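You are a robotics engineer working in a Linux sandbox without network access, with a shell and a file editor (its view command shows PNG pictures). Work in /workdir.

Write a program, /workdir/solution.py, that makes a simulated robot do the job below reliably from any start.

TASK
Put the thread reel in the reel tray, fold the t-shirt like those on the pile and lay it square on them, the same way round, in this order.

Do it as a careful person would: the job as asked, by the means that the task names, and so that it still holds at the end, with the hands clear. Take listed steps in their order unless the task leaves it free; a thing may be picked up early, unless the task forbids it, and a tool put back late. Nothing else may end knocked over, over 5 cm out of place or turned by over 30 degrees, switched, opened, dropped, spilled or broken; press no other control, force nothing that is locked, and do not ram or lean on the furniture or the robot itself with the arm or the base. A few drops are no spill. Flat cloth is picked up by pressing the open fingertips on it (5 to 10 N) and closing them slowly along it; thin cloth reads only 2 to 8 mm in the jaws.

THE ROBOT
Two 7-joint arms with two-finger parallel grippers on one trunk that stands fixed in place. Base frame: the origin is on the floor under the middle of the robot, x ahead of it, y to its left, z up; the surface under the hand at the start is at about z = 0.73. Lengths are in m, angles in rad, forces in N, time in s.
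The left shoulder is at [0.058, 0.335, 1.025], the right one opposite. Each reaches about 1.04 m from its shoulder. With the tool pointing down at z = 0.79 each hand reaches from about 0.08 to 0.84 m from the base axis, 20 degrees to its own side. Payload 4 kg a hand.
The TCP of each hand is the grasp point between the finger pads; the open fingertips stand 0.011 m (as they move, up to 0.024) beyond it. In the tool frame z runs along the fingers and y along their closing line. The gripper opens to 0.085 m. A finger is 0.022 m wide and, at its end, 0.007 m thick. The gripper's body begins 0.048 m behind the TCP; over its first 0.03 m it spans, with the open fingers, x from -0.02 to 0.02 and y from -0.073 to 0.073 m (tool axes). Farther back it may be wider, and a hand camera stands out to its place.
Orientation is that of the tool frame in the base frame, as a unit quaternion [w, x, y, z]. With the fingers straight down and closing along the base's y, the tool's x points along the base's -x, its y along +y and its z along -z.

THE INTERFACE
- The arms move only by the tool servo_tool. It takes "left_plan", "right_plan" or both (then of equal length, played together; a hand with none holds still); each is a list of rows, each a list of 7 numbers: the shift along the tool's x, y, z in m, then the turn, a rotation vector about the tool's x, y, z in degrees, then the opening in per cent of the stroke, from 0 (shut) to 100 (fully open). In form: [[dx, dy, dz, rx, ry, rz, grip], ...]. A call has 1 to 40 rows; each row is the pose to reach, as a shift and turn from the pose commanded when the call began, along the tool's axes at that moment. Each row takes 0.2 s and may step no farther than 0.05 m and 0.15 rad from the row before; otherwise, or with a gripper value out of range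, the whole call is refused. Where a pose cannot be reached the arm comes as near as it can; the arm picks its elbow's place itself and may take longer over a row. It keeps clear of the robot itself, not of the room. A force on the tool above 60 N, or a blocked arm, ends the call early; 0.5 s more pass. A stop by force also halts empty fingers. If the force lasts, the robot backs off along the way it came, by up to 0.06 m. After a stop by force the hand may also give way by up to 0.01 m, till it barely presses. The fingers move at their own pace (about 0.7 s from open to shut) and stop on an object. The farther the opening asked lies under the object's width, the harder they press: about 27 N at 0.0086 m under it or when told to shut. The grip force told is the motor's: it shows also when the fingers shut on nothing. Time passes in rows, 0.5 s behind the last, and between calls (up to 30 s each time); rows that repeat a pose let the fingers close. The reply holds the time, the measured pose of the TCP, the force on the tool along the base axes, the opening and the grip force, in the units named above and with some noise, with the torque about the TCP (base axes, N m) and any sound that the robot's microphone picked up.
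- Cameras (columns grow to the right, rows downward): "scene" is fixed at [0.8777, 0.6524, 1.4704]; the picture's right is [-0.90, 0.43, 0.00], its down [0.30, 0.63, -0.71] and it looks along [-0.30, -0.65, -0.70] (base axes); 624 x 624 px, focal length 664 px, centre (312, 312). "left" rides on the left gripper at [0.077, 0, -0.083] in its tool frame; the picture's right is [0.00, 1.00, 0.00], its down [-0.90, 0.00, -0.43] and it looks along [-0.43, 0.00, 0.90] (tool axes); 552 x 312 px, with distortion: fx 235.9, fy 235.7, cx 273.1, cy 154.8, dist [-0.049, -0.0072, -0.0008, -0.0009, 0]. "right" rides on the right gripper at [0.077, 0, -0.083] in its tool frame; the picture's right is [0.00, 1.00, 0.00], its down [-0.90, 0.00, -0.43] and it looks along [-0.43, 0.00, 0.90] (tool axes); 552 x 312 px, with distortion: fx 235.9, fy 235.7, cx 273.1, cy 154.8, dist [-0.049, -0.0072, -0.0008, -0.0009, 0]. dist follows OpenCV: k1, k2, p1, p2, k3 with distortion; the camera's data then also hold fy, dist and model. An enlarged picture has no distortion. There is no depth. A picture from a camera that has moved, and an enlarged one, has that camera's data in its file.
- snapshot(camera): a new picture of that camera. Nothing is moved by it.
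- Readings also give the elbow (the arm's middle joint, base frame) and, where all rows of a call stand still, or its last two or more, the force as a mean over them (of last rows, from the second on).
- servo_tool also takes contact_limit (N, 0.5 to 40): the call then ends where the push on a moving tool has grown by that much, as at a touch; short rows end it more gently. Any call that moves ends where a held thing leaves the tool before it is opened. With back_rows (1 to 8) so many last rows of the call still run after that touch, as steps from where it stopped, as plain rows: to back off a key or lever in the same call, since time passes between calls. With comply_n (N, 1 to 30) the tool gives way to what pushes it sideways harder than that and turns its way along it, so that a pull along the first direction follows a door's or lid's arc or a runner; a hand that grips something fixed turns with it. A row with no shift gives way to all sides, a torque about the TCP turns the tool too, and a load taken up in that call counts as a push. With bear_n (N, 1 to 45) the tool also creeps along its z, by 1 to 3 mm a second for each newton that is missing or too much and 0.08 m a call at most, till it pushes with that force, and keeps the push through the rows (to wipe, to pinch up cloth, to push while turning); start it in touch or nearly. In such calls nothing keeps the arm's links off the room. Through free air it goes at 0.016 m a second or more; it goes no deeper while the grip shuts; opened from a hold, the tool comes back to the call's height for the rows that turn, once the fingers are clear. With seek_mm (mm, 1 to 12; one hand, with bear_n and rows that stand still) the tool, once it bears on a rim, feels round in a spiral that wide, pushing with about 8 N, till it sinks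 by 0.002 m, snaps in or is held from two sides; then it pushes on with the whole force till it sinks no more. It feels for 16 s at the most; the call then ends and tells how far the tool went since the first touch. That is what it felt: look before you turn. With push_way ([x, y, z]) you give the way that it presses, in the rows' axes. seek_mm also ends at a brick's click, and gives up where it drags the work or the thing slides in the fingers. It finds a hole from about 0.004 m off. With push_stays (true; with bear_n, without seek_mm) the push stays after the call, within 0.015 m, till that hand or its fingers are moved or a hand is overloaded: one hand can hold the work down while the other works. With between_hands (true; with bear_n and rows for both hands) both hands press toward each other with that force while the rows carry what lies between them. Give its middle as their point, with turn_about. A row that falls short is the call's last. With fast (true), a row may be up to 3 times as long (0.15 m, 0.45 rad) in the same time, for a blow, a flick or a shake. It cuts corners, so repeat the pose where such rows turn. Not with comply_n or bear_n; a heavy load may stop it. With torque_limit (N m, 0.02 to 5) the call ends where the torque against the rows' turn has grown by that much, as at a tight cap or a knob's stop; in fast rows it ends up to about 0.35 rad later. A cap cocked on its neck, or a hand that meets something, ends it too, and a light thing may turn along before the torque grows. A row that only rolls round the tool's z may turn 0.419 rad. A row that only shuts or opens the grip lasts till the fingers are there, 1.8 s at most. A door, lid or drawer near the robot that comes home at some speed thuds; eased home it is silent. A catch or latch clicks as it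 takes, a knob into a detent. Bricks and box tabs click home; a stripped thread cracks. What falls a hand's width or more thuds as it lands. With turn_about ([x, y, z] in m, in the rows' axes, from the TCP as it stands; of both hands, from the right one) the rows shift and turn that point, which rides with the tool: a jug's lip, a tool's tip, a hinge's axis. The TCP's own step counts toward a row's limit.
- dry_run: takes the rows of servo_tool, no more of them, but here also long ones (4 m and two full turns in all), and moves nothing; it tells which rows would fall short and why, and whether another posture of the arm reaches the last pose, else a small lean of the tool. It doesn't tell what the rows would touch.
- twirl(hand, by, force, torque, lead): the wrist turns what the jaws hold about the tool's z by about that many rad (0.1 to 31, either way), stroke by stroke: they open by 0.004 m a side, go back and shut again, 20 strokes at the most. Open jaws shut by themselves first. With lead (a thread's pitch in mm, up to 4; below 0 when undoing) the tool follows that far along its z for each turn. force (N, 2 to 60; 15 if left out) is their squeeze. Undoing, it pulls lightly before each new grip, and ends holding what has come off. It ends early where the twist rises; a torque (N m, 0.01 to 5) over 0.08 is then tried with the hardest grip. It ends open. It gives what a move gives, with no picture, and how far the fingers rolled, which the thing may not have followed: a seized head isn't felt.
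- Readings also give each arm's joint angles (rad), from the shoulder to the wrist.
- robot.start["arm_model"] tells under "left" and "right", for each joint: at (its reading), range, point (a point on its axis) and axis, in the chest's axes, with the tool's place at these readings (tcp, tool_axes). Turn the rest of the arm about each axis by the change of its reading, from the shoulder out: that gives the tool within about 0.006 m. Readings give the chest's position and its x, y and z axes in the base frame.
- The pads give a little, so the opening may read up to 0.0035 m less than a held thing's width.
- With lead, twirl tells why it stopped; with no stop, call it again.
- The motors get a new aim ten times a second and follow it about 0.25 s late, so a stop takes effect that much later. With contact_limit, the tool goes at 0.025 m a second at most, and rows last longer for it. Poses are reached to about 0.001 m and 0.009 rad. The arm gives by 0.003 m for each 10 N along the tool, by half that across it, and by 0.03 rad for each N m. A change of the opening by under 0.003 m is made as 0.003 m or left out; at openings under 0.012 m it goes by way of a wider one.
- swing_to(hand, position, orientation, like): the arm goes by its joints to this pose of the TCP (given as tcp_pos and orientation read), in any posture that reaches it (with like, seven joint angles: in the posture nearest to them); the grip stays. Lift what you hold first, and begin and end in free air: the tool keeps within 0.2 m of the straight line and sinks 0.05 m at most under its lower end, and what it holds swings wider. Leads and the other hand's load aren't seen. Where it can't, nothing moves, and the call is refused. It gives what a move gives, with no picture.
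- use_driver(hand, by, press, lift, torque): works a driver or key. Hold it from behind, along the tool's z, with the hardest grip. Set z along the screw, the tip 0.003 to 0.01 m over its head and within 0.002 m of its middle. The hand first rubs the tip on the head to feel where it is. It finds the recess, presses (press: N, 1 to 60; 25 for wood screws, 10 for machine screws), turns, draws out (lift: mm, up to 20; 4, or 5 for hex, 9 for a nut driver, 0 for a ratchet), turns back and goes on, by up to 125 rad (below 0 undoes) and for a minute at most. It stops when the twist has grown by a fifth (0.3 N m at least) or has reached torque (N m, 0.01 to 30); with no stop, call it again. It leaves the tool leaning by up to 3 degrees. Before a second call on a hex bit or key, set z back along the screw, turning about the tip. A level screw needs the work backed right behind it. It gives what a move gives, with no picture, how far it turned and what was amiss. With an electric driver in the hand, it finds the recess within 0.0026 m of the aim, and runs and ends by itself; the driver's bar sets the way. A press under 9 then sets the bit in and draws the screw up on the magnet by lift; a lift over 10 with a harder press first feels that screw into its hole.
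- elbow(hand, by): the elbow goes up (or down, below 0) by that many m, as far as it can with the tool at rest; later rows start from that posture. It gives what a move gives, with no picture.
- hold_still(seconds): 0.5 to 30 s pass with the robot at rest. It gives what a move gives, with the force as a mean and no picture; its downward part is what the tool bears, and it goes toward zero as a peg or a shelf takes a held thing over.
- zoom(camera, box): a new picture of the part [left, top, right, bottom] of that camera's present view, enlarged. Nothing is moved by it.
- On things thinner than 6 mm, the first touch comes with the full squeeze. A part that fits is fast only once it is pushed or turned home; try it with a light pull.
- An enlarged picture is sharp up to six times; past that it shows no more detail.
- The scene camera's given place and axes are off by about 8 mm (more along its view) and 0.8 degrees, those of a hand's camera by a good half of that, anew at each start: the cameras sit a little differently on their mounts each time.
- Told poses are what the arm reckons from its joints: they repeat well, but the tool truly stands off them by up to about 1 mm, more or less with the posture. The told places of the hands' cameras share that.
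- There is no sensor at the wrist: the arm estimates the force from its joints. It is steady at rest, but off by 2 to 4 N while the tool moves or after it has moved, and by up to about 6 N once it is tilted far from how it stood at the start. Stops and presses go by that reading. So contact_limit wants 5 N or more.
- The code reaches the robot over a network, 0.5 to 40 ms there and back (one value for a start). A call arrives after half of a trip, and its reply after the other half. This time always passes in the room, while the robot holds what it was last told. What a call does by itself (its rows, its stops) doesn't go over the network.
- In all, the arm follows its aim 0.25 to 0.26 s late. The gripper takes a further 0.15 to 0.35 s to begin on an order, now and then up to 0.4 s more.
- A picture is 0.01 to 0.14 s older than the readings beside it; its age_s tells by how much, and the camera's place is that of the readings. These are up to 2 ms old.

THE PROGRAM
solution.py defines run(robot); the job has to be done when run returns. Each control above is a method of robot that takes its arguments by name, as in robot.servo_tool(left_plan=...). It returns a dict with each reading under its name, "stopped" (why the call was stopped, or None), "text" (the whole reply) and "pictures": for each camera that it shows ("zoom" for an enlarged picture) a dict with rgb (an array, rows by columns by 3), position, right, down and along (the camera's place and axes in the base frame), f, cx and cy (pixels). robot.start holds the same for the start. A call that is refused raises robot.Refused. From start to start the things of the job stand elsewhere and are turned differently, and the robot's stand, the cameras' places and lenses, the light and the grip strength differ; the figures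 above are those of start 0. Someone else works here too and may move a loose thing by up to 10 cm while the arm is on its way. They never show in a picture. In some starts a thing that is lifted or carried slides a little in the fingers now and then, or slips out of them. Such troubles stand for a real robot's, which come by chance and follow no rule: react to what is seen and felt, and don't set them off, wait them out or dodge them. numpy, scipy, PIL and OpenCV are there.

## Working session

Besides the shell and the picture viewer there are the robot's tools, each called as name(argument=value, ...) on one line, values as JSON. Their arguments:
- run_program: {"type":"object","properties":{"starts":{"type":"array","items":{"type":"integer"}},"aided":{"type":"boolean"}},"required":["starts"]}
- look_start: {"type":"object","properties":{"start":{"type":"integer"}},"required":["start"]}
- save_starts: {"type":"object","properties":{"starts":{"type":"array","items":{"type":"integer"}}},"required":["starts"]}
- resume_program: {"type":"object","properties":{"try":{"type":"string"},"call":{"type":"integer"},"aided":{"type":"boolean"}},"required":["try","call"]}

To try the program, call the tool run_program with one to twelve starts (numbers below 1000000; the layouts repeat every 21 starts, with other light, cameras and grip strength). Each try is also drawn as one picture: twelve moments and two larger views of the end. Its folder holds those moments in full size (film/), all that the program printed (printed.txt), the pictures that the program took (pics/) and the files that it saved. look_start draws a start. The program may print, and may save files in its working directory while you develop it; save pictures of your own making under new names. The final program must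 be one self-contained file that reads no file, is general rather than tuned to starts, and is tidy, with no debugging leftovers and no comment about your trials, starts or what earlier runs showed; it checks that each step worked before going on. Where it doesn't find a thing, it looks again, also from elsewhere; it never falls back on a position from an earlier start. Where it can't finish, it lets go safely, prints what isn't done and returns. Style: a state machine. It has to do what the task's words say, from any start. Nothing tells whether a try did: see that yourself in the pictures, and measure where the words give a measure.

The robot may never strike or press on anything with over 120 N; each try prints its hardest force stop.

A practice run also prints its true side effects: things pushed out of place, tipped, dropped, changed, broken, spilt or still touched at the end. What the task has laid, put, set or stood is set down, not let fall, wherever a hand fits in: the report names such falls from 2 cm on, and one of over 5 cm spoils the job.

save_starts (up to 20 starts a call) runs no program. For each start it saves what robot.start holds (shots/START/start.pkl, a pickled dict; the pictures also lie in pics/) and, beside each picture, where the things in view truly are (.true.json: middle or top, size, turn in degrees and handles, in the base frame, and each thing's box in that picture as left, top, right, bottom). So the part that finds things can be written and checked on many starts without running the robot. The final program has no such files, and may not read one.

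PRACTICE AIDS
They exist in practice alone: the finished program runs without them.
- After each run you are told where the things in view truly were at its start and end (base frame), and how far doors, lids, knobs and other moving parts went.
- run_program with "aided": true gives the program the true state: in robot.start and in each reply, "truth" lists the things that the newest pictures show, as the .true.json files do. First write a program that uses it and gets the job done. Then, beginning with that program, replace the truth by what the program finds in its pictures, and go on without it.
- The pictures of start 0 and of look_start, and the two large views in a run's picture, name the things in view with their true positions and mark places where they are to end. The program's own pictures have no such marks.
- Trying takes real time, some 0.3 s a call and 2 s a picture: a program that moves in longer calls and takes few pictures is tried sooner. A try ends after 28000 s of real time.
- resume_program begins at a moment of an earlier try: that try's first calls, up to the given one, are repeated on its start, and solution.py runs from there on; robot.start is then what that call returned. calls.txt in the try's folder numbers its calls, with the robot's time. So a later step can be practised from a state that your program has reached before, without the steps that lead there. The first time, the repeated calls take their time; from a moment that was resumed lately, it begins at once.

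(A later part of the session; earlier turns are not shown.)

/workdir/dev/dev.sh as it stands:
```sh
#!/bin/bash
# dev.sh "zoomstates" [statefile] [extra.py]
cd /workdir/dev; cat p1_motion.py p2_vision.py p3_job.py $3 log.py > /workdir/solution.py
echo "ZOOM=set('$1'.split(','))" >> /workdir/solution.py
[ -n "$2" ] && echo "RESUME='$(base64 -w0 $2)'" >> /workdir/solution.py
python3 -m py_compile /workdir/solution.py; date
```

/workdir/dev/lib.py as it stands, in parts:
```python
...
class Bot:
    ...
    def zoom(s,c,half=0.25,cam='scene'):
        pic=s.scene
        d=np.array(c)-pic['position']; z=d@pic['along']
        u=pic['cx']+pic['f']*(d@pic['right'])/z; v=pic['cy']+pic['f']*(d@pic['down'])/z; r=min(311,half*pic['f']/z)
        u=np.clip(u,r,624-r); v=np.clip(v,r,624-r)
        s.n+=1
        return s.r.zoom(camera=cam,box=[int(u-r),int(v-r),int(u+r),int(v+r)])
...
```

```bash
cd /workdir/dev && cat log.py summ.sh ends.py && ./dev.sh "CHECK_PILE"
```

```text
# ======== dev logger
import pickle as _pk, base64 as _b64
np.set_printoptions(precision=3,suppress=True,linewidth=200)
import builtins as _bi
_lf=open('log.txt','a')
def print(*a): _bi.print(*a,file=_lf,flush=True)
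ZOOM=set(); RESUME=None; SCENE=None
class Spy:
    def __init__(s,r):
        s.r=r; s.start=r.start; s.Refused=r.Refused; s.n=0; s.state=''; s.job=None; s.last=r.start; s.pile=None
        s.scene=SCENE or {k:v for k,v in r.start['pictures']['scene'].items() if k!='rgb'}
    def truth(s,L,names=('yellow t-shirt',)):
        for t in L.get('truth',[]):
            if t['name'].startswith('folded') and t['centre'][2]>0.75: s.pile=t
        for t in L.get('truth',[]):
            if s.state=='check_pile' and t['name'] in names and 'own_corners' in t and s.pile:
                F=Frame(*s.pile['centre'][:2],(s.pile['yaw']+45)%90-45); c=F.local(np.array(t['corners']))*1000
                c=c[np.argsort(np.arctan2(c[:,1],c[:,0]))]
                print('   JUDGE corners(89,81)',c.round().astype(int).tolist(),'mid',c.mean(0).round(),'neck',(F.local(np.array(t['neck']))*1000).round(),'top',t['top_z'],'pile est',(F.local(s.job.pile.centre)*1000).round(),'%.1f'%(s.job.pile.frame.heading-F.heading))
            if t['name'] in names and 'own_corners' in t: print('      T own',[c for c in t['own_corners']],'neck',t['neck'],'top',t['top_z'],'corners',t['corners'],{k:v for k,v in t.items() if k not in('own_corners','neck','corners','top_z','name','centre','box')})
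    def zoomat(s,c,half):
        pic={k:np.array(v) for k,v in s.scene.items()}
        d=np.array(c)-pic['position']; z=d@pic['along']
        u=pic['cx']+pic['f']*(d@pic['right'])/z; v=pic['cy']+pic['f']*(d@pic['down'])/z; r=min(311,half*pic['f']/z)
        u=np.clip(u,r,624-r); v=np.clip(v,r,624-r); s.n+=1
        s.truth(s.r.zoom(camera='scene',box=[int(u-r),int(v-r),int(u+r),int(v+r)]))
    def servo_tool(s,**kw):
        s.last=L=s.r.servo_tool(**kw); s.n+=1
        hs=[h for h in HANDS if h+'_plan' in kw]; out=[]
        for h in hs:
            p,R=s.job.arms.aim[h]; w,x,y,z=L[h+'_orientation']; Rm=Rotation.from_quat([x,y,z,w]).as_matrix(); tip=np.array(L[h+'_tcp_pos'])+Rm[:,2]*0.024
            out.append(f"| {h[0]} {tip} e{np.linalg.norm(L[h+'_tcp_pos']-p)*1000:.0f}/{np.degrees(Rotation.from_matrix(Rm.T@R).magnitude()):.0f} F{L[h+'_contact_force'][2]:.0f} o{L[h+'_opening']*1000:.1f} q{','.join('%.1f'%q for q in L[h+'_joint angles'])} E{L[h+'_elbow'][2]:.2f}")
        print(f"[{s.n}] t={L['clock']:.0f} n{len(kw[hs[0]+'_plan'])}",*[k for k in kw if 'plan' not in k][:1],L['stopped'] or '',*[l[:160] for l in L['text'].split('\n') if not l.startswith(('left_','right_','clock','chest','left joints','right joints'))],*out)
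        tips=[np.array(L[h+'_tcp_pos']) for h in hs]
        if s.state in ZOOM and min(t[2] for t in tips)<(1.0 if s.state in('lay_packet','lift_packet') else 0.83) and len(kw[hs[0]+'_plan'])>13:
            c=np.mean(tips,0); c[2]=(c[2]+0.73)/2; s.zoomat(c,0.17 if len(hs)>1 else 0.15)
        return L
    def snapshot(s,**kw):
        s.lastsnap=L=s.r.snapshot(**kw); s.n+=1; print(f'[{s.n}] snap',kw['camera'])
        if s.state.startswith('check'): s.truth(L)
        if s.state=='check_pile': s.zoomat([*s.job.pile.centre,0.77],0.14)
        return L
    def __getattr__(s,k):
        def f(**kw):
            s.n+=1; L=getattr(s.r,k)(**kw); print(f'[{s.n}]',k,kw,L['text'][:150].replace('\n',' '),[(L[h+'_joint angles'],L[h+'_elbow']) for h in HANDS]); return L
        return f
def _wrap(name):
    f=getattr(Job,name)
    def g(j):
        j.robot.state=name; print('==',name,'after call',j.robot.n)
        d={k:v for k,v in j.__dict__.items() if k not in('robot','arms','visits','corners')}
        enc=lambda v: ('F',v.x,v.y,v.heading) if isinstance(v,Frame) else ('B',enc(v.frame),v.length,v.width) if isinstance(v,Box) else v
        _pk.dump((name,{k:enc(v) for k,v in d.items()},{h:(p.tip,p.yaw,p.lean,p.opening) for h,p in j.arms.pose.items()},j.robot.scene),open(f'state_{j.robot.n:03d}_{name}.pkl','wb'))
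        try: r=f(j)
        except Mishap as m: print('   MISHAP',m); raise
        fr=lambda F: f'({F.x:.3f},{F.y:.3f},{F.heading:.1f})'
        bx=lambda b: f'{fr(b.frame)} {b.length:.3f}x{b.width:.3f}'
        if name=='survey': print('   shirt',fr(j.shirt),'pile',bx(j.pile),'tray',j.tray,'reel',j.reel,j.upright)
        if name in('grasp_reel','check_reel'): print('   reel',j.reel,j.upright,'tray',j.tray,j.carrier,j.lean,j.relay)
        if name=='check_packet': print('   packet',bx(j.packet),'pile',bx(j.pile))
        if name=='check_sides': print('   shirt',fr(j.shirt),'folded',j.folded,'next',r.name,j.side,j.pins)
        return r
    setattr(Job,name,g)
for _s in State:
    if _s is not State.DONE: _wrap(_s.name.lower())
_fs=fit_shape
def fit_shape(views,shape,calibrate=False):
    F,blobs,share=_fs(views,shape,calibrate)
    e=F.local(np.vstack([b.edge() for b in blobs]))
    print('     share %.2f'%share,*([[int(1000*np.max(sg*e[(e[:,0]>a)&(e[:,0]<a+.04),1],initial=0)) for a in np.arange(0,.33,.04)] for sg in (1,-1)] if share>.8 else []))
    return F,blobs,share
_m=Job.measure
def _measure(j,finder,xy,name):
    b=_m(j,finder,xy,name)
    if j.robot.state=='check_pile':
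        e=j.pile.frame.local(b.edge()); x=fit_box(b)
        v=b.view; inside=cv2.fillPoly(np.zeros(v.clear.shape,np.uint8),[b.pixels.round().astype(np.int32)],1)>0
        red=inside&(v.redness>np.median(v.redness[inside])+0.15); r=j.pile.frame.local(v.places(np.argwhere(red)[:,::-1],0.066))
        print('   print %.3f'%(red.sum()/inside.sum()),np.percentile(r,[2,98],axis=0).T.ravel())
        print('   top',j.pile.frame.local(x.centre),'%.1f %.3fx%.3f'%(x.frame.heading-j.pile.frame.heading,x.length,x.width),'extent',e.min(0),e.max(0),'over %.3f'%np.percentile((np.abs(e)-j.pile.corners().max(0)).max(1),97))
    return b
Job.measure=_measure
def run(robot):
    global SCENE
    if RESUME: name,d,poses,SCENE=_pk.loads(_b64.b64decode(RESUME))
    spy=Spy(robot); j=Job(spy); spy.job=j
    if not RESUME:
        j.run(); return
    dec=lambda v: Frame(*v[1:]) if isinstance(v,tuple) and v[:1]==('F',) else Box(dec(v[1]),*v[2:]) if isinstance(v,tuple) and v[:1]==('B',) else v
    j.__dict__.update({k:dec(v) for k,v in d.items()})
    for h in HANDS: j.arms._adopt_reading(h,Pose(*poses[h]))
    j.run(State[name.upper()])
#!/bin/bash
for r in /workdir/runs/$1*; do echo "#### $(basename $r) $(grep -o 't=[0-9]*' $r/log.txt | tail -1)"; grep -h "MISHAP\|Not done\|Traceback\|Error\|   top\|   packet\|out of reach\|left the\|slip\|slid\|sound\|elbow\|   print\|stopped" $r/log.txt $r/printed.txt | grep -v "contact_limit stopped" | cut -c1-${2:-200} | awk '!s[substr($0,1,14)]++ || /packet/'; echo "   states: $(grep '^==' $r/log.txt | awk '{print $2}' | sed 's/_reel/R/;s/check_sides/cs/;s/fold_side/fs/;s/check_packet/cp/' | tr '\n' ' ')"; echo "   swings $(grep -c swing_to $r/log.txt) pinches $(grep -h 'n10 bear_n' $r/log.txt | grep -o ' o[0-9.]*' | tr -d 'o\n')"; grep JUDGE $r/log.txt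 | tail -1; done
import sys,glob
from PIL import Image, ImageDraw
# ends.py 021 : last hand picture and last zoom of each run
rs=sorted(glob.glob(f'/workdir/runs/{sys.argv[1]}*')); H=250; T=[]
for d in rs:
    hs=sorted(glob.glob(d+'/pics/*right.png')); zs=sorted(glob.glob(d+'/pics/*zoom.png'))
    t=Image.new('RGB',(2*H,H))
    t.paste(Image.open(hs[-1]).convert('RGB').crop((176,25,376,225)).resize((H,H),Image.LANCZOS),(0,0))
    if zs: t.paste(Image.open(zs[-1]).convert('RGB').resize((H,H),Image.LANCZOS),(H,0))
    ImageDraw.Draw(t).text((3,3),d.split('/')[-1],fill=(255,0,255)); T.append(t)
W=Image.new('RGB',(6*H,H*((len(T)+2)//3)))
for i,t in enumerate(T): W.paste(t,(i%3*2*H,i//3*H))
W.save('/workdir/pics/s.jpg',quality=88); print(W.size)
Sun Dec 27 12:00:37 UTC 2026
```

run_program(starts=[1,4,5,9,12,15,17,44], aided=true)

```text
start 1: the program ran to its end; ended at 176 s after 77 calls; force stops 0; side effects: none; picture: runs/030_start1/film.png
truly, at the start (base frame, m): thread reel middle [0.593, 0.219, 0.751], turned -170.0 degrees; reel tray top [0.762, -0.257, 0.734], turned -81.0 degrees; yellow t-shirt middle [0.56, 0.018, 0.732], its own corners (two of the hem, then the upper outer ends) [[0.372, -0.11, 0.732], [0.383, 0.159, 0.735], [0.655, 0.223, 0.733], [0.639, -0.195, 0.733]], the middle of its top edge [0.72, 0.011, 0.732], 100% lying open; folded yellow t-shirt middle [0.491, -0.313, 0.76], turned -98.0 degrees; folded yellow t-shirt middle [0.486, -0.327, 0.74], turned -100.0 degrees; reel tray middle [0.762, -0.257, 0.741], turned -81.0 degrees
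truly, at the end (base frame, m): thread reel middle [0.761, -0.257, 0.755], turned 151.0 degrees; reel tray top [0.762, -0.257, 0.734], turned -81.0 degrees; yellow t-shirt middle [0.484, -0.314, 0.783], its own corners (two of the hem, then the upper outer ends) [[0.561, -0.296, 0.795], [0.561, -0.332, 0.779], [0.508, -0.276, 0.78], [0.495, -0.343, 0.782]], the middle of its top edge [0.567, -0.321, 0.783], 26% lying open; folded yellow t-shirt middle [0.491, -0.313, 0.76], turned -98.0 degrees; folded yellow t-shirt middle [0.486, -0.327, 0.74], turned -100.0 degrees; reel tray middle [0.762, -0.257, 0.741], turned -81.0 degrees

start 4: the program ran to its end; ended at 184 s after 78 calls; force stops 0; side effects: none; picture: runs/030_start4/film.png
truly, at the start (base frame, m): thread reel middle [0.728, 0.343, 0.751], turned -120.0 degrees; reel tray top [0.761, -0.196, 0.734], turned -68.0 degrees; yellow t-shirt middle [0.553, 0.117, 0.732], its own corners (two of the hem, then the upper outer ends) [[0.368, -0.015, 0.732], [0.373, 0.254, 0.735], [0.644, 0.324, 0.733], [0.637, -0.094, 0.733]], the middle of its top edge [0.713, 0.114, 0.732], 100% lying open; folded yellow t-shirt middle [0.49, -0.229, 0.76], turned -90.0 degrees; folded yellow t-shirt middle [0.487, -0.239, 0.74], turned -92.0 degrees; reel tray middle [0.761, -0.196, 0.741], turned -68.0 degrees
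truly, at the end (base frame, m): thread reel middle [0.761, -0.196, 0.755], turned -158.0 degrees; reel tray top [0.761, -0.196, 0.734], turned -68.0 degrees; yellow t-shirt middle [0.47, -0.224, 0.781], its own corners (two of the hem, then the upper outer ends) [[0.549, -0.191, 0.783], [0.538, -0.238, 0.779], [0.495, -0.187, 0.779], [0.483, -0.257, 0.784]], the middle of its top edge [0.556, -0.232, 0.778], 28% lying open; folded yellow t-shirt middle [0.49, -0.229, 0.76], turned -90.0 degrees; folded yellow t-shirt middle [0.487, -0.239, 0.74], turned -92.0 degrees; reel tray middle [0.761, -0.196, 0.741], turned -68.0 degrees

start 5: the program ran to its end; ended at 190 s after 79 calls; force stops 0; side effects: none; picture: runs/030_start5/film.png
truly, at the start (base frame, m): thread reel middle [0.508, 0.352, 0.751], turned -139.0 degrees; reel tray top [0.701, -0.302, 0.734], turned -115.0 degrees; yellow t-shirt middle [0.531, 0.071, 0.732], its own corners (two of the hem, then the upper outer ends) [[0.34, -0.052, 0.732], [0.358, 0.217, 0.735], [0.632, 0.273, 0.733], [0.604, -0.144, 0.733]], the middle of its top edge [0.691, 0.06, 0.732], 100% lying open; folded yellow t-shirt middle [0.492, -0.277, 0.76], turned -85.0 degrees; folded yellow t-shirt middle [0.492, -0.284, 0.74], turned -88.0 degrees; reel tray middle [0.701, -0.302, 0.741], turned -115.0 degrees
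truly, at the end (base frame, m): thread reel middle [0.7, -0.301, 0.755], turned 168.0 degrees; reel tray top [0.701, -0.302, 0.734], turned -115.0 degrees; yellow t-shirt middle [0.484, -0.276, 0.781], its own corners (two of the hem, then the upper outer ends) [[0.559, -0.239, 0.78], [0.567, -0.293, 0.78], [0.504, -0.247, 0.776], [0.498, -0.305, 0.783]], the middle of its top edge [0.567, -0.276, 0.778], 29% lying open; folded yellow t-shirt middle [0.492, -0.277, 0.76], turned -85.0 degrees; folded yellow t-shirt middle [0.492, -0.284, 0.74], turned -88.0 degrees; reel tray middle [0.701, -0.302, 0.741], turned -115.0 degrees

start 9: the program ran to its end; ended at 189 s after 78 calls; force stops 0; side effects: none; picture: runs/030_start9/film.png
truly, at the start (base frame, m): thread reel middle [0.73, 0.382, 0.751], turned -82.0 degrees; reel tray top [0.746, -0.232, 0.734], turned -111.0 degrees; yellow t-shirt middle [0.582, 0.06, 0.732], its own corners (two of the hem, then the upper outer ends) [[0.396, -0.07, 0.732], [0.403, 0.199, 0.735], [0.675, 0.266, 0.733], [0.663, -0.152, 0.733]], the middle of its top edge [0.742, 0.055, 0.732], 100% lying open; folded yellow t-shirt middle [0.508, -0.269, 0.76], turned -105.0 degrees; folded yellow t-shirt middle [0.502, -0.285, 0.74], turned -108.0 degrees; reel tray middle [0.746, -0.232, 0.741], turned -111.0 degrees
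truly, at the end (base frame, m): thread reel middle [0.746, -0.232, 0.755], turned -124.0 degrees; reel tray top [0.746, -0.232, 0.734], turned -111.0 degrees; yellow t-shirt middle [0.503, -0.267, 0.781], its own corners (two of the hem, then the upper outer ends) [[0.594, -0.267, 0.782], [0.573, -0.299, 0.779], [0.527, -0.237, 0.78], [0.508, -0.304, 0.784]], the middle of its top edge [0.582, -0.283, 0.777], 28% lying open; folded yellow t-shirt middle [0.508, -0.269, 0.76], turned -105.0 degrees; folded yellow t-shirt middle [0.502, -0.285, 0.74], turned -108.0 degrees; reel tray middle [0.746, -0.232, 0.741], turned -111.0 degrees

start 12: the program ran to its end; ended at 172 s after 77 calls; force stops 0; side effects: none; picture: runs/030_start12/film.png
truly, at the start (base frame, m): thread reel middle [0.697, 0.264, 0.751], turned -77.0 degrees; reel tray top [0.765, -0.26, 0.734], turned -57.0 degrees; yellow t-shirt middle [0.558, 0.01, 0.732], its own corners (two of the hem, then the upper outer ends) [[0.379, -0.13, 0.732], [0.372, 0.139, 0.735], [0.639, 0.221, 0.733], [0.651, -0.197, 0.733]], the middle of its top edge [0.718, 0.014, 0.732], 100% lying open; folded yellow t-shirt middle [0.554, -0.326, 0.76], turned -95.0 degrees; folded yellow t-shirt middle [0.55, -0.339, 0.74], turned -97.0 degrees; reel tray middle [0.765, -0.26, 0.741], turned -57.0 degrees
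truly, at the end (base frame, m): thread reel middle [0.765, -0.26, 0.755], turned -114.0 degrees; reel tray top [0.765, -0.26, 0.734], turned -57.0 degrees; yellow t-shirt middle [0.546, -0.323, 0.782], its own corners (two of the hem, then the upper outer ends) [[0.625, -0.309, 0.786], [0.616, -0.346, 0.779], [0.573, -0.286, 0.78], [0.555, -0.359, 0.784]], the middle of its top edge [0.631, -0.335, 0.778], 27% lying open; folded yellow t-shirt middle [0.554, -0.326, 0.76], turned -95.0 degrees; folded yellow t-shirt middle [0.55, -0.339, 0.74], turned -97.0 degrees; reel tray middle [0.765, -0.26, 0.741], turned -57.0 degrees

start 15: the program ran to its end; ended at 184 s after 78 calls; force stops 0; side effects: none; picture: runs/030_start15/film.png
truly, at the start (base frame, m): thread reel middle [0.523, 0.304, 0.751], turned 66.0 degrees; reel tray top [0.725, -0.153, 0.734], turned -96.0 degrees; yellow t-shirt middle [0.566, 0.09, 0.732], its own corners (two of the hem, then the upper outer ends) [[0.383, -0.045, 0.732], [0.384, 0.224, 0.735], [0.654, 0.299, 0.733], [0.653, -0.119, 0.733]], the middle of its top edge [0.726, 0.09, 0.732], 100% lying open; folded yellow t-shirt middle [0.493, -0.236, 0.76], turned -84.0 degrees; folded yellow t-shirt middle [0.493, -0.242, 0.74], turned -87.0 degrees; reel tray middle [0.725, -0.153, 0.741], turned -96.0 degrees
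truly, at the end (base frame, m): thread reel middle [0.723, -0.153, 0.755], turned 27.0 degrees; reel tray top [0.725, -0.153, 0.734], turned -96.0 degrees; yellow t-shirt middle [0.484, -0.238, 0.781], its own corners (two of the hem, then the upper outer ends) [[0.562, -0.213, 0.781], [0.555, -0.25, 0.779], [0.502, -0.197, 0.78], [0.502, -0.265, 0.783]], the middle of its top edge [0.569, -0.229, 0.778], 27% lying open; folded yellow t-shirt middle [0.493, -0.236, 0.76], turned -84.0 degrees; folded yellow t-shirt middle [0.493, -0.242, 0.74], turned -87.0 degrees; reel tray middle [0.725, -0.153, 0.741], turned -96.0 degrees

start 17: the program ran to its end; ended at 181 s after 77 calls; force stops 0; side effects: none; picture: runs/030_start17/film.png
truly, at the start (base frame, m): thread reel middle [0.578, 0.318, 0.751], turned 144.0 degrees; reel tray top [0.751, -0.178, 0.734], turned -95.0 degrees; yellow t-shirt middle [0.566, 0.04, 0.732], its own corners (two of the hem, then the upper outer ends) [[0.383, -0.095, 0.732], [0.384, 0.174, 0.735], [0.654, 0.249, 0.733], [0.653, -0.169, 0.733]], the middle of its top edge [0.726, 0.04, 0.732], 100% lying open; folded yellow t-shirt middle [0.504, -0.273, 0.76], turned -93.0 degrees; folded yellow t-shirt middle [0.5, -0.285, 0.74], turned -95.0 degrees; reel tray middle [0.751, -0.178, 0.741], turned -95.0 degrees
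truly, at the end (base frame, m): thread reel middle [0.751, -0.178, 0.755], turned 105.0 degrees; reel tray top [0.751, -0.178, 0.734], turned -95.0 degrees; yellow t-shirt middle [0.49, -0.271, 0.781], its own corners (two of the hem, then the upper outer ends) [[0.573, -0.253, 0.783], [0.575, -0.299, 0.78], [0.511, -0.235, 0.78], [0.496, -0.303, 0.783]], the middle of its top edge [0.572, -0.277, 0.777], 28% lying open; folded yellow t-shirt middle [0.504, -0.273, 0.76], turned -93.0 degrees; folded yellow t-shirt middle [0.5, -0.285, 0.74], turned -95.0 degrees; reel tray middle [0.751, -0.178, 0.741], turned -95.0 degrees

start 44: the program ran to its end; ended at 187 s after 77 calls; force stops 0; side effects: none; picture: runs/030_start44/film.png
truly, at the start (base frame, m): thread reel middle [0.719, 0.209, 0.751], turned -9.0 degrees; reel tray top [0.732, -0.276, 0.734], turned -101.0 degrees; yellow t-shirt middle [0.567, 0.022, 0.732], its own corners (two of the hem, then the upper outer ends) [[0.39, -0.119, 0.732], [0.38, 0.15, 0.735], [0.647, 0.234, 0.733], [0.662, -0.184, 0.733]], the middle of its top edge [0.727, 0.028, 0.732], 100% lying open; folded yellow t-shirt middle [0.495, -0.325, 0.76], turned -85.0 degrees; folded yellow t-shirt middle [0.495, -0.331, 0.74], turned -88.0 degrees; reel tray middle [0.732, -0.276, 0.741], turned -101.0 degrees
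truly, at the end (base frame, m): thread reel middle [0.731, -0.276, 0.755], turned -44.0 degrees; reel tray top [0.732, -0.276, 0.734], turned -101.0 degrees; yellow t-shirt middle [0.48, -0.322, 0.781], its own corners (two of the hem, then the upper outer ends) [[0.557, -0.288, 0.787], [0.564, -0.341, 0.78], [0.498, -0.29, 0.778], [0.49, -0.354, 0.783]], the middle of its top edge [0.562, -0.322, 0.777], 28% lying open; folded yellow t-shirt middle [0.495, -0.325, 0.76], turned -85.0 degrees; folded yellow t-shirt middle [0.495, -0.331, 0.74], turned -88.0 degrees; reel tray middle [0.732, -0.276, 0.741], turned -101.0 degrees
```

```bash
cd /workdir/dev && ./summ.sh 030 && python3 ends.py 030
```

```text
#### 030_start1 t=176
   packet (0.538,0.006,0.3) 0.166x0.154 pile (0.486,-0.312,-8.7) 0.161x0.151
   packet (0.552,-0.005,-182.6) 0.170x0.153 pile (0.486,-0.313,-8.6) 0.161x0.151
   print 0.102 [-0.053  0.029 -0.036  0.02 ]
   top [ 0.003 -0.003] 4.3 0.162x0.159 extent [-0.081 -0.089] [0.098 0.08 ] over 0.014
   states: survey graspR placeR checkR cs fs cs fs cs fold_hem cp turn_packet cp lift_packet lay_packet smooth_top check_pile 
   swings 0 pinches  1.5 2.0 2.4 1.5 4.0 2.9 6.4 5.9
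   JUDGE corners(89,81) [[-68, -83], [82, -52], [71, 68], [-84, 68]] mid [0. 0.] neck [76.  3.] top 0.814 pile est [-5. -0.] -0.6
#### 030_start12 t=172
   packet (0.538,0.002,4.0) 0.168x0.156 pile (0.549,-0.325,-6.7) 0.163x0.152
   packet (0.551,-0.004,-182.7) 0.173x0.154 pile (0.549,-0.325,-6.7) 0.162x0.151
   print 0.105 [-0.051  0.031 -0.03   0.025]
   top [0.003 0.001] 0.8 0.164x0.159 extent [-0.081 -0.081] [0.098 0.082] over 0.013
   states: survey graspR placeR checkR cs fs cs fs cs fold_hem cp turn_packet cp lift_packet lay_packet smooth_top check_pile 
   swings 0 pinches  1.9 1.9 1.9 1.9 3.1 3.6 6.7 6.0
   JUDGE corners(89,81) [[-78, -79], [67, -71], [77, 68], [-81, 80]] mid [-4. -1.] neck [77. -2.] top 0.802 pile est [-5.  0.] -1.7
#### 030_start15 t=184
   packet (0.539,0.074,4.7) 0.168x0.158 pile (0.490,-0.236,4.0) 0.161x0.151
   packet (0.553,-0.002,-182.4) 0.171x0.157 pile (0.490,-0.236,4.0) 0.161x0.151
   print 0.105 [-0.053  0.029 -0.033  0.023]
   top [ 0.001 -0.001] 2.6 0.161x0.161 extent [-0.082 -0.086] [0.092 0.082] over 0.010
   states: survey graspR placeR checkR cs fs cs fs cs fold_hem cp turn_packet cp lift_packet lay_packet smooth_top check_pile 
   swings 0 pinches  2.0 2.4 2.4 2.4 2.8 4.0 6.8 7.6
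   JUDGE corners(89,81) [[-79, -79], [72, -69], [75, 62], [-85, 74]] mid [-4. -3.] neck [76. -1.] top 0.801 pile est [-3. -0.] -2.0
#### 030_start17 t=180
   packet (0.538,0.033,1.7) 0.162x0.160 pile (0.499,-0.273,-4.4) 0.162x0.151
   packet (0.551,-0.002,-183.1) 0.167x0.158 pile (0.499,-0.273,-4.4) 0.162x0.151
   print 0.104 [-0.06   0.021 -0.031  0.025]
   top [-0.003  0.001] 2.6 0.161x0.160 extent [-0.087 -0.083] [0.088 0.082] over 0.006
   states: survey graspR placeR checkR cs fs cs fs cs fold_hem cp turn_packet cp lift_packet lay_packet smooth_top check_pile 
   swings 0 pinches  2.8 2.4 2.1 2.8 3.8 3.8 7.7 8.0
   JUDGE corners(89,81) [[-80, -83], [75, -69], [69, 71], [-89, 78]] mid [-6. -1.] neck [68. -0.] top 0.802 pile est [-5.  0.] -1.4
#### 030_start4 t=184
   packet (0.537,0.112,3.9) 0.169x0.161 pile (0.485,-0.230,-1.3) 0.163x0.153
   packet (0.550,0.000,-182.1) 0.174x0.160 pile (0.484,-0.230,-1.2) 0.163x0.153
   print 0.102 [-0.061  0.02  -0.027  0.027]
   top [-0.009  0.004] 0.7 0.166x0.163 extent [-0.093 -0.079] [0.084 0.087] over 0.011
   states: survey graspR placeR checkR cs fs cs fs cs fold_hem cp turn_packet cp lift_packet lay_packet smooth_top check_pile 
   swings 0 pinches  2.0 2.8 2.5 2.8 4.5 3.9 8.1 7.3
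   JUDGE corners(89,81) [[-96, -71], [56, -73], [64, 78], [-92, 84]] mid [-17.   5.] neck [66. -3.] top 0.8 pile est [-6. -1.] -1.2
#### 030_start44 t=186
   packet (0.539,0.015,6.1) 0.164x0.160 pile (0.491,-0.325,4.3) 0.161x0.151
   packet (0.552,-0.003,-182.8) 0.170x0.159 pile (0.491,-0.325,4.4) 0.161x0.151
   print 0.104 [-0.06   0.02  -0.027  0.027]
   top [-0.004  0.003] 1.0 0.160x0.164 extent [-0.087 -0.08 ] [0.087 0.086] over 0.010
   states: survey graspR placeR checkR cs fs cs fs cs fold_hem cp turn_packet cp lift_packet lay_packet smooth_top check_pile 
   swings 0 pinches  3.2 2.3 2.3 2.0 4.0 4.4 8.1 8.5
   JUDGE corners(89,81) [[-87, -70], [59, -71], [73, 75], [-89, 84]] mid [-11.   4.] neck [67. -3.] top 0.801 pile est [-4.  0.] -0.6
#### 030_start5 t=190
   packet (0.537,0.071,-1.3) 0.167x0.161 pile (0.487,-0.277,2.7) 0.161x0.150
   packet (0.550,-0.001,-181.5) 0.171x0.161 pile (0.487,-0.276,2.7) 0.161x0.151
   print 0.100 [-0.053  0.027 -0.03   0.024]
   top [ 0.001 -0.   ] -0.2 0.160x0.164 extent [-0.08  -0.084] [0.094 0.083] over 0.009
   states: survey graspR placeR checkR cs fs cs fs cs fold_hem cp turn_packet cp lift_packet lay_packet smooth_top check_pile 
   swings 0 pinches  2.4 2.1 2.1 2.1 3.5 3.5 8.0 6.3
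   JUDGE corners(89,81) [[-83, -73], [77, -70], [78, 75], [-75, 87]] mid [-1.  5.] neck [75. -6.] top 0.801 pile est [-5.  1.] -2.3
#### 030_start9 t=189
   packet (0.536,0.044,-2.2) 0.161x0.156 pile (0.504,-0.268,-17.4) 0.163x0.152
   packet (0.552,-0.003,-182.2) 0.167x0.156 pile (0.504,-0.268,-17.3) 0.163x0.152
   print 0.103 [-0.052  0.029 -0.031  0.028]
   top [0.004 0.001] 2.6 0.166x0.159 extent [-0.082 -0.084] [0.093 0.085] over 0.009
   states: survey graspR placeR checkR cs fs cs fs cs fold_hem cp turn_packet cp lift_packet lay_packet smooth_top check_pile 
   swings 0 pinches  2.9 2.0 2.3 2.3 2.9 4.1 7.5 5.5
   JUDGE corners(89,81) [[-72, -82], [83, -58], [86, 71], [-78, 78]] mid [5. 2.] neck [75.  6.] top 0.806 pile est [-4. -0.] -2.3
(1500, 750)
```

View /workdir/pics/s.jpg

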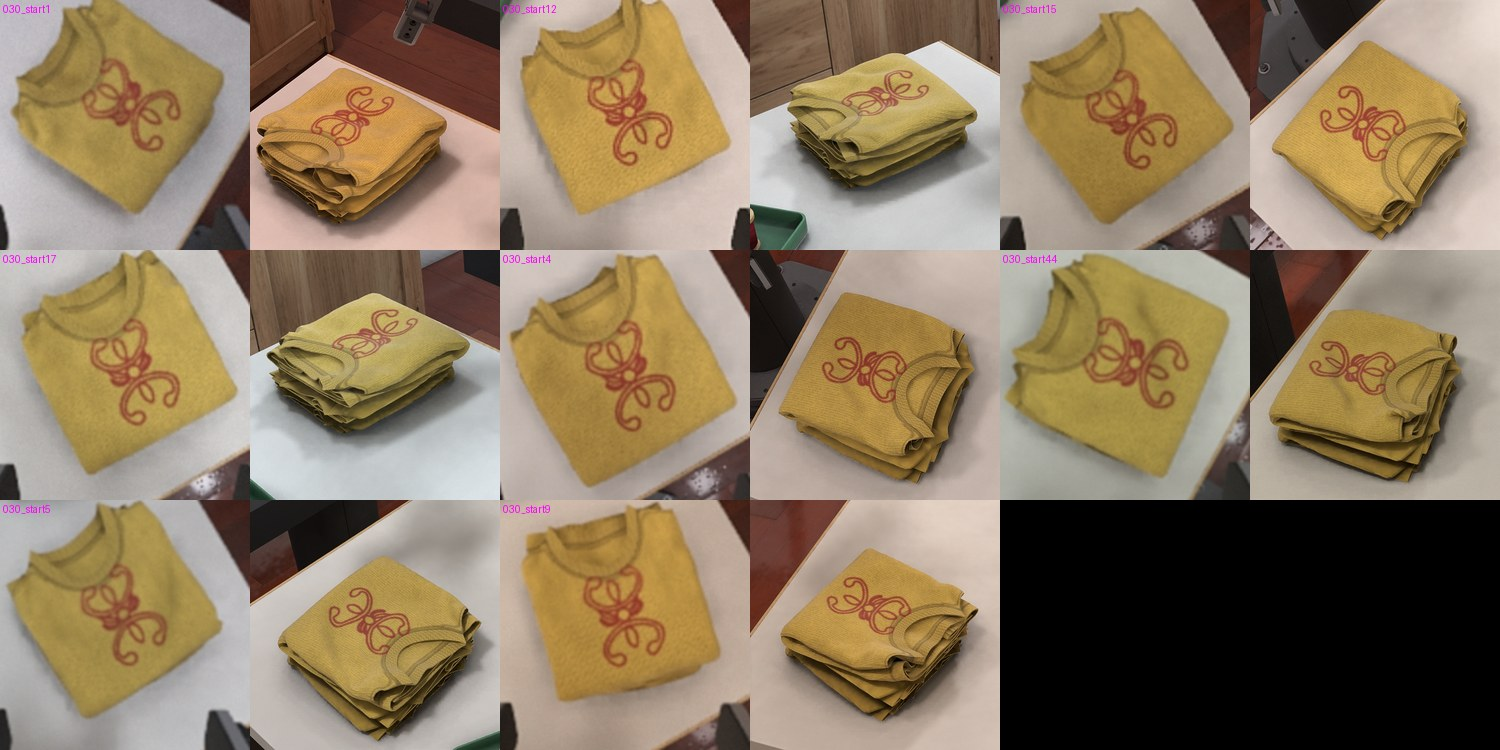

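```bash
cd /workdir/runs/030_start1 && ls pics film && cat log.txt | cut -c1-260 | sed -n '/== fold_hem/,$p' && python3 -c "
from PIL import Image
import glob
fs=sorted(glob.glob('pics/*right.png'))[-5:]+sorted(glob.glob('pics/*zoom.png'))[-1:]
W=Image.new('RGB',(1500,1000))
for i,f in enumerate(fs):
    im=Image.open(f).convert('RGB')
    if 'zoom' not in f: im=im.crop((166,15,386,235))
    W.paste(im.resize((500,500),Image.LANCZOS),(i%3*500,i//3*500))
W.save('/workdir/pics/s.jpg',quality=88)"
```

```text
film:
00_0s.png
01_12s.png
02_23s.png
03_37s.png
04_53s.png
05_67s.png
06_91s.png
07_105s.png
08_125s.png
09_144s.png
10_162s.png
11_176s.png

pics:
000_left.json
000_left.png
000_right.json
000_right.png
000_scene.json
000_scene.png
003_left.json
003_left.png
004_right.json
004_right.png
008_right.json
008_right.png
014_right.json
014_right.png
022_right.json
022_right.png
024_right.json
024_right.png
037_right.json
037_right.png
050_right.json
050_right.png
066_right.json
066_right.png
068_right.json
068_right.png
077_right.json
077_right.png
079_right.json
079_right.png
098_right.json
098_right.png
099_zoom.json
099_zoom.png
== fold_hem after call 39
[40] t=79 n10  | l [0.395 0.176 0.889] e1/0 F2 o36.3 q-0.1,0.3,-0.5,2.1,-0.0,0.7,-1.3 E1.43 | r [ 0.385 -0.129  0.89 ] e1/0 F-0 o36.1 q0.2,0.3,-0.4,2.1,0.0,0.7,-1.7 E1.43
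[41] t=81 n6  | l [0.381 0.086 0.746] e1/0 F0 o36.3 q0.4,0.6,-0.2,2.1,0.2,0.2,-1.7 E1.36 | r [ 0.369 -0.036  0.746] e1/0 F1 o36.1 q0.6,0.6,-0.2,2.1,0.2,0.2,-2.0 E1.36
[42] t=83 n7 bear_n  | l [0.382 0.085 0.733] e14/0 F3 o36.3 q0.4,0.7,-0.2,2.1,0.2,0.2,-1.7 E1.35 | r [ 0.37  -0.034  0.736] e11/0 F3 o36.1 q0.6,0.7,-0.1,2.1,0.2,0.2,-2.0 E1.35
[43] t=91 n10 bear_n  | l [0.395 0.074 0.733] e1/1 F7 o4.0 q0.4,0.7,-0.2,2.1,0.1,0.2,-1.7 E1.35 | r [ 0.385 -0.026  0.734] e3/0 F7 o2.9 q0.6,0.7,-0.1,2.1,0.2,0.2,-2.0 E1.35
[44] t=93 n9  | l [0.306 0.084 0.747] e3/0 F1 o3.5 q0.5,0.6,-0.3,2.3,0.1,0.2,-1.7 E1.37 | r [ 0.296 -0.021  0.747] e3/0 F-0 o2.9 q0.7,0.6,-0.2,2.2,0.1,0.2,-2.1 E1.37
[45] t=98 n23  | l [0.586 0.057 0.754] e1/0 F0 o3.5 q0.3,1.2,-0.3,0.7,0.0,1.5,-1.4 E1.17 | r [ 0.575 -0.046  0.753] e2/0 F2 o2.9 q0.2,1.2,-0.3,0.9,0.0,1.3,-1.5 E1.19
[46] t=99 n1  | l [0.586 0.057 0.755] e1/0 F0 o17.6 q0.3,1.2,-0.3,0.7,0.0,1.5,-1.4 E1.17 | r [ 0.576 -0.046  0.753] e1/0 F1 o18.0 q0.2,1.2,-0.3,0.9,0.0,1.3,-1.5 E1.19
[47] t=101 n6  | l [0.611 0.054 0.789] e1/0 F-1 o17.6 q0.3,1.2,-0.3,0.6,0.0,1.6,-1.3 E1.17 | r [ 0.601 -0.049  0.788] e1/0 F-2 o18.0 q0.2,1.2,-0.3,0.7,-0.0,1.5,-1.5 E1.19
[48] t=102 n2  | l [0.611 0.054 0.84 ] e1/0 F0 o17.6 q0.2,1.1,-0.3,0.6,0.0,1.6,-1.4 E1.20 | r [ 0.601 -0.049  0.84 ] e1/0 F-2 o18.0 q0.2,1.1,-0.3,0.7,-0.0,1.6,-1.6 E1.21
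== check_packet after call 48
[49] t=105 n11  | l [0.419 0.391 0.95 ] e1/0 F-1 o85.1 q-0.6,0.3,-0.6,1.8,0.2,1.1,0.0 E1.43
[50] t=107 n8  | r [ 0.446 -0.248  0.929] e1/0 F-0 o85.1 q0.5,0.3,-0.1,1.9,0.6,1.0,-2.0 E1.43
[51] snap right
      T own [[0.606, -0.016, 0.74], [0.602, 0.021, 0.736], [0.553, -0.034, 0.74], [0.554, 0.034, 0.74]] neck [0.625, 0.003, 0.732] top 0.763 corners [[0.623, 0.08, 0.739], [0.457, 0.085, 0.748], [0.457, -0.069, 0.747], [0.612, -0.075, 0.733]] {'lies_open': 0.2
[52] t=110 n11  | r [0.465 0.01  0.93 ] e1/0 F-1 o85.1 q0.6,0.4,-0.4,1.7,0.7,0.8,-1.4 E1.41
[53] snap right
      T own [[0.606, -0.016, 0.74], [0.602, 0.021, 0.736], [0.553, -0.034, 0.74], [0.554, 0.034, 0.74]] neck [0.625, 0.003, 0.732] top 0.763 corners [[0.623, 0.08, 0.739], [0.457, 0.085, 0.748], [0.457, -0.069, 0.747], [0.612, -0.075, 0.733]] {'lies_open': 0.2
   packet (0.538,0.006,0.3) 0.166x0.154 pile (0.486,-0.312,-8.7) 0.161x0.151
== turn_packet after call 53
[54] t=115 n23  | r [0.485 0.007 0.84 ] e1/1 F-1 o85.1 q0.1,1.0,-1.1,1.4,0.9,1.3,1.8 E1.25
[55] t=117 n3  | r [0.485 0.006 0.73 ] e1/0 F2 o85.1 q0.2,1.2,-1.0,1.5,1.1,1.1,1.7 E1.19
[56] t=118 n5 bear_n  | r [0.485 0.006 0.728] e2/0 F4 o85.1 q0.2,1.2,-1.0,1.5,1.1,1.1,1.7 E1.19
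[57] t=125 n30 bear_n  | r [ 0.604 -0.003  0.726] e3/0 F3 o85.6 q0.4,1.1,-0.4,1.1,0.4,1.0,-0.9 E1.22
[58] t=126 n3  | r [ 0.603 -0.005  0.838] e3/0 F-2 o85.1 q0.4,1.0,-0.4,1.0,0.3,1.2,-0.8 E1.27
== check_packet after call 58
[59] t=128 n10  | r [ 0.449 -0.249  0.931] e0/0 F-1 o85.1 q0.6,0.3,-0.0,1.9,0.5,1.0,-1.9 E1.43
[60] snap right
      T own [[0.487, 0.019, 0.737], [0.49, -0.018, 0.736], [0.539, 0.036, 0.742], [0.537, -0.032, 0.741]] neck [0.467, -0.001, 0.732] top 0.76 corners [[0.636, 0.069, 0.747], [0.479, 0.078, 0.733], [0.471, -0.079, 0.738], [0.633, -0.081, 0.746]] {'lies_open': 
[61] t=131 n11  | r [0.477 0.001 0.931] e1/0 F-1 o85.1 q0.7,0.4,-0.3,1.7,0.7,0.8,-1.4 E1.41
[62] snap right
      T own [[0.487, 0.019, 0.737], [0.49, -0.018, 0.736], [0.539, 0.036, 0.742], [0.537, -0.032, 0.741]] neck [0.467, -0.001, 0.732] top 0.76 corners [[0.636, 0.069, 0.747], [0.479, 0.078, 0.733], [0.471, -0.079, 0.738], [0.633, -0.081, 0.746]] {'lies_open': 
   packet (0.552,-0.005,-182.6) 0.170x0.153 pile (0.486,-0.313,-8.6) 0.161x0.151
== lift_packet after call 62
[63] t=133 n7  | l [0.508 0.152 0.89 ] e0/0 F1 o53.7 q-0.2,0.4,-0.5,1.9,-0.1,0.5,-0.9 E1.41 | r [ 0.503 -0.155  0.89 ] e1/1 F1 o53.2 q-0.2,0.4,-0.5,2.0,-0.0,0.5,-1.0 E1.41
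[64] t=135 n5  | l [0.494 0.069 0.746] e0/0 F2 o53.7 q0.2,0.7,-0.3,2.0,0.0,0.1,-1.1 E1.34 | r [ 0.487 -0.072  0.746] e1/0 F-1 o53.2 q0.3,0.7,-0.2,2.1,0.1,0.0,-1.2 E1.34
[65] t=137 n7 bear_n  | l [0.496 0.068 0.739] e7/0 F3 o53.7 q0.2,0.8,-0.3,2.0,0.0,0.0,-1.1 E1.33 | r [ 0.489 -0.07   0.738] e9/1 F7 o53.9 q0.3,0.7,-0.2,2.1,0.0,0.0,-1.2 E1.34
[66] t=144 n10 bear_n  | l [0.508 0.051 0.735] e1/0 F7 o6.4 q0.3,0.8,-0.3,2.0,0.0,0.1,-1.1 E1.33 | r [ 0.504 -0.053  0.735] e3/1 F7 o5.9 q0.3,0.8,-0.2,2.0,0.0,0.0,-1.2 E1.33
[67] t=148 n15  | l [0.588 0.051 0.937] e3/0 F-1 o6.4 q0.2,0.8,-0.3,1.1,-0.1,1.3,-1.0 E1.32 | r [ 0.583 -0.064  0.936] e4/1 F0 o5.5 q0.1,0.7,-0.4,1.1,-0.1,1.3,-1.1 E1.34
== lay_packet after call 67
[68] t=153 n22  | l [ 0.342 -0.242  0.938] e2/0 F2 o6.4 q0.9,0.6,-0.3,1.3,0.1,0.9,-1.8 E1.36 | r [ 0.331 -0.357  0.94 ] e1/0 F-1 o5.5 q-0.7,0.0,-0.2,2.2,-0.4,1.0,-0.1 E1.44
[69] t=159 n24  | l [ 0.508 -0.257  0.796] e2/0 F2 o6.4 q0.7,1.0,-0.3,1.0,0.1,0.9,-1.5 E1.24 | r [ 0.496 -0.371  0.797] e1/0 F1 o5.5 q-0.5,0.6,-0.2,1.9,-0.3,0.6,-0.3 E1.37
[70] t=160 n1  | l [ 0.507 -0.256  0.795] e1/0 F2 o28.4 q0.7,1.0,-0.3,1.0,0.1,0.9,-1.5 E1.24 | r [ 0.496 -0.372  0.797] e1/0 F-0 o28.4 q-0.5,0.6,-0.2,1.9,-0.3,0.6,-0.3 E1.37
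[71] t=162 n9  | l [ 0.561 -0.261  0.86 ] e1/0 F-1 o28.4 q0.7,1.1,-0.3,0.6,0.1,1.2,-1.4 E1.22 | r [ 0.55  -0.376  0.861] e1/0 F-3 o28.4 q-0.4,0.6,-0.2,1.7,-0.3,0.9,-0.4 E1.38
== smooth_top after call 71
[72] t=166 n17  | l [0.42  0.39  0.949] e1/0 F1 o85.1 q-0.5,0.2,-0.4,1.9,0.1,1.1,0.1 E1.43
[73] t=168 n6  | r [ 0.441 -0.307  0.871] e1/0 F-1 o85.1 q-0.1,0.4,-0.2,1.9,0.1,0.8,-0.3 E1.42
[74] t=173 n23  | r [ 0.575 -0.327  0.851] e1/0 F-2 o85.1 q-0.1,0.7,-0.2,1.5,0.1,1.0,-0.3 E1.36
== check_pile after call 74
[75] t=176 n10  | r [ 0.45  -0.25   0.931] e1/0 F-1 o85.1 q0.7,0.3,0.2,1.9,0.5,1.0,-1.9 E1.43
[76] snap right
   JUDGE corners(89,81) [[-68, -83], [82, -52], [71, 68], [-84, 68]] mid [0. 0.] neck [76.  3.] top 0.814 pile est [-5. -0.] -0.6
      T own [[0.561, -0.296, 0.795], [0.561, -0.332, 0.779], [0.508, -0.276, 0.78], [0.495, -0.343, 0.782]] neck [0.567, -0.321, 0.783] top 0.814 corners [[0.571, -0.256, 0.773], [0.417, -0.234, 0.784], [0.412, -0.386, 0.779], [0.565, -0.376, 0.785]] {'lies_op
   JUDGE corners(89,81) [[-68, -83], [82, -52], [71, 68], [-84, 68]] mid [0. 0.] neck [76.  3.] top 0.814 pile est [-5. -0.] -0.6
      T own [[0.561, -0.296, 0.795], [0.561, -0.332, 0.779], [0.508, -0.276, 0.78], [0.495, -0.343, 0.782]] neck [0.567, -0.321, 0.783] top 0.814 corners [[0.571, -0.256, 0.773], [0.417, -0.234, 0.784], [0.412, -0.386, 0.779], [0.565, -0.376, 0.785]] {'lies_op
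   print 0.102 [-0.053  0.029 -0.036  0.02 ]
   top [ 0.003 -0.003] 4.3 0.162x0.159 extent [-0.081 -0.089] [0.098 0.08 ] over 0.014
```

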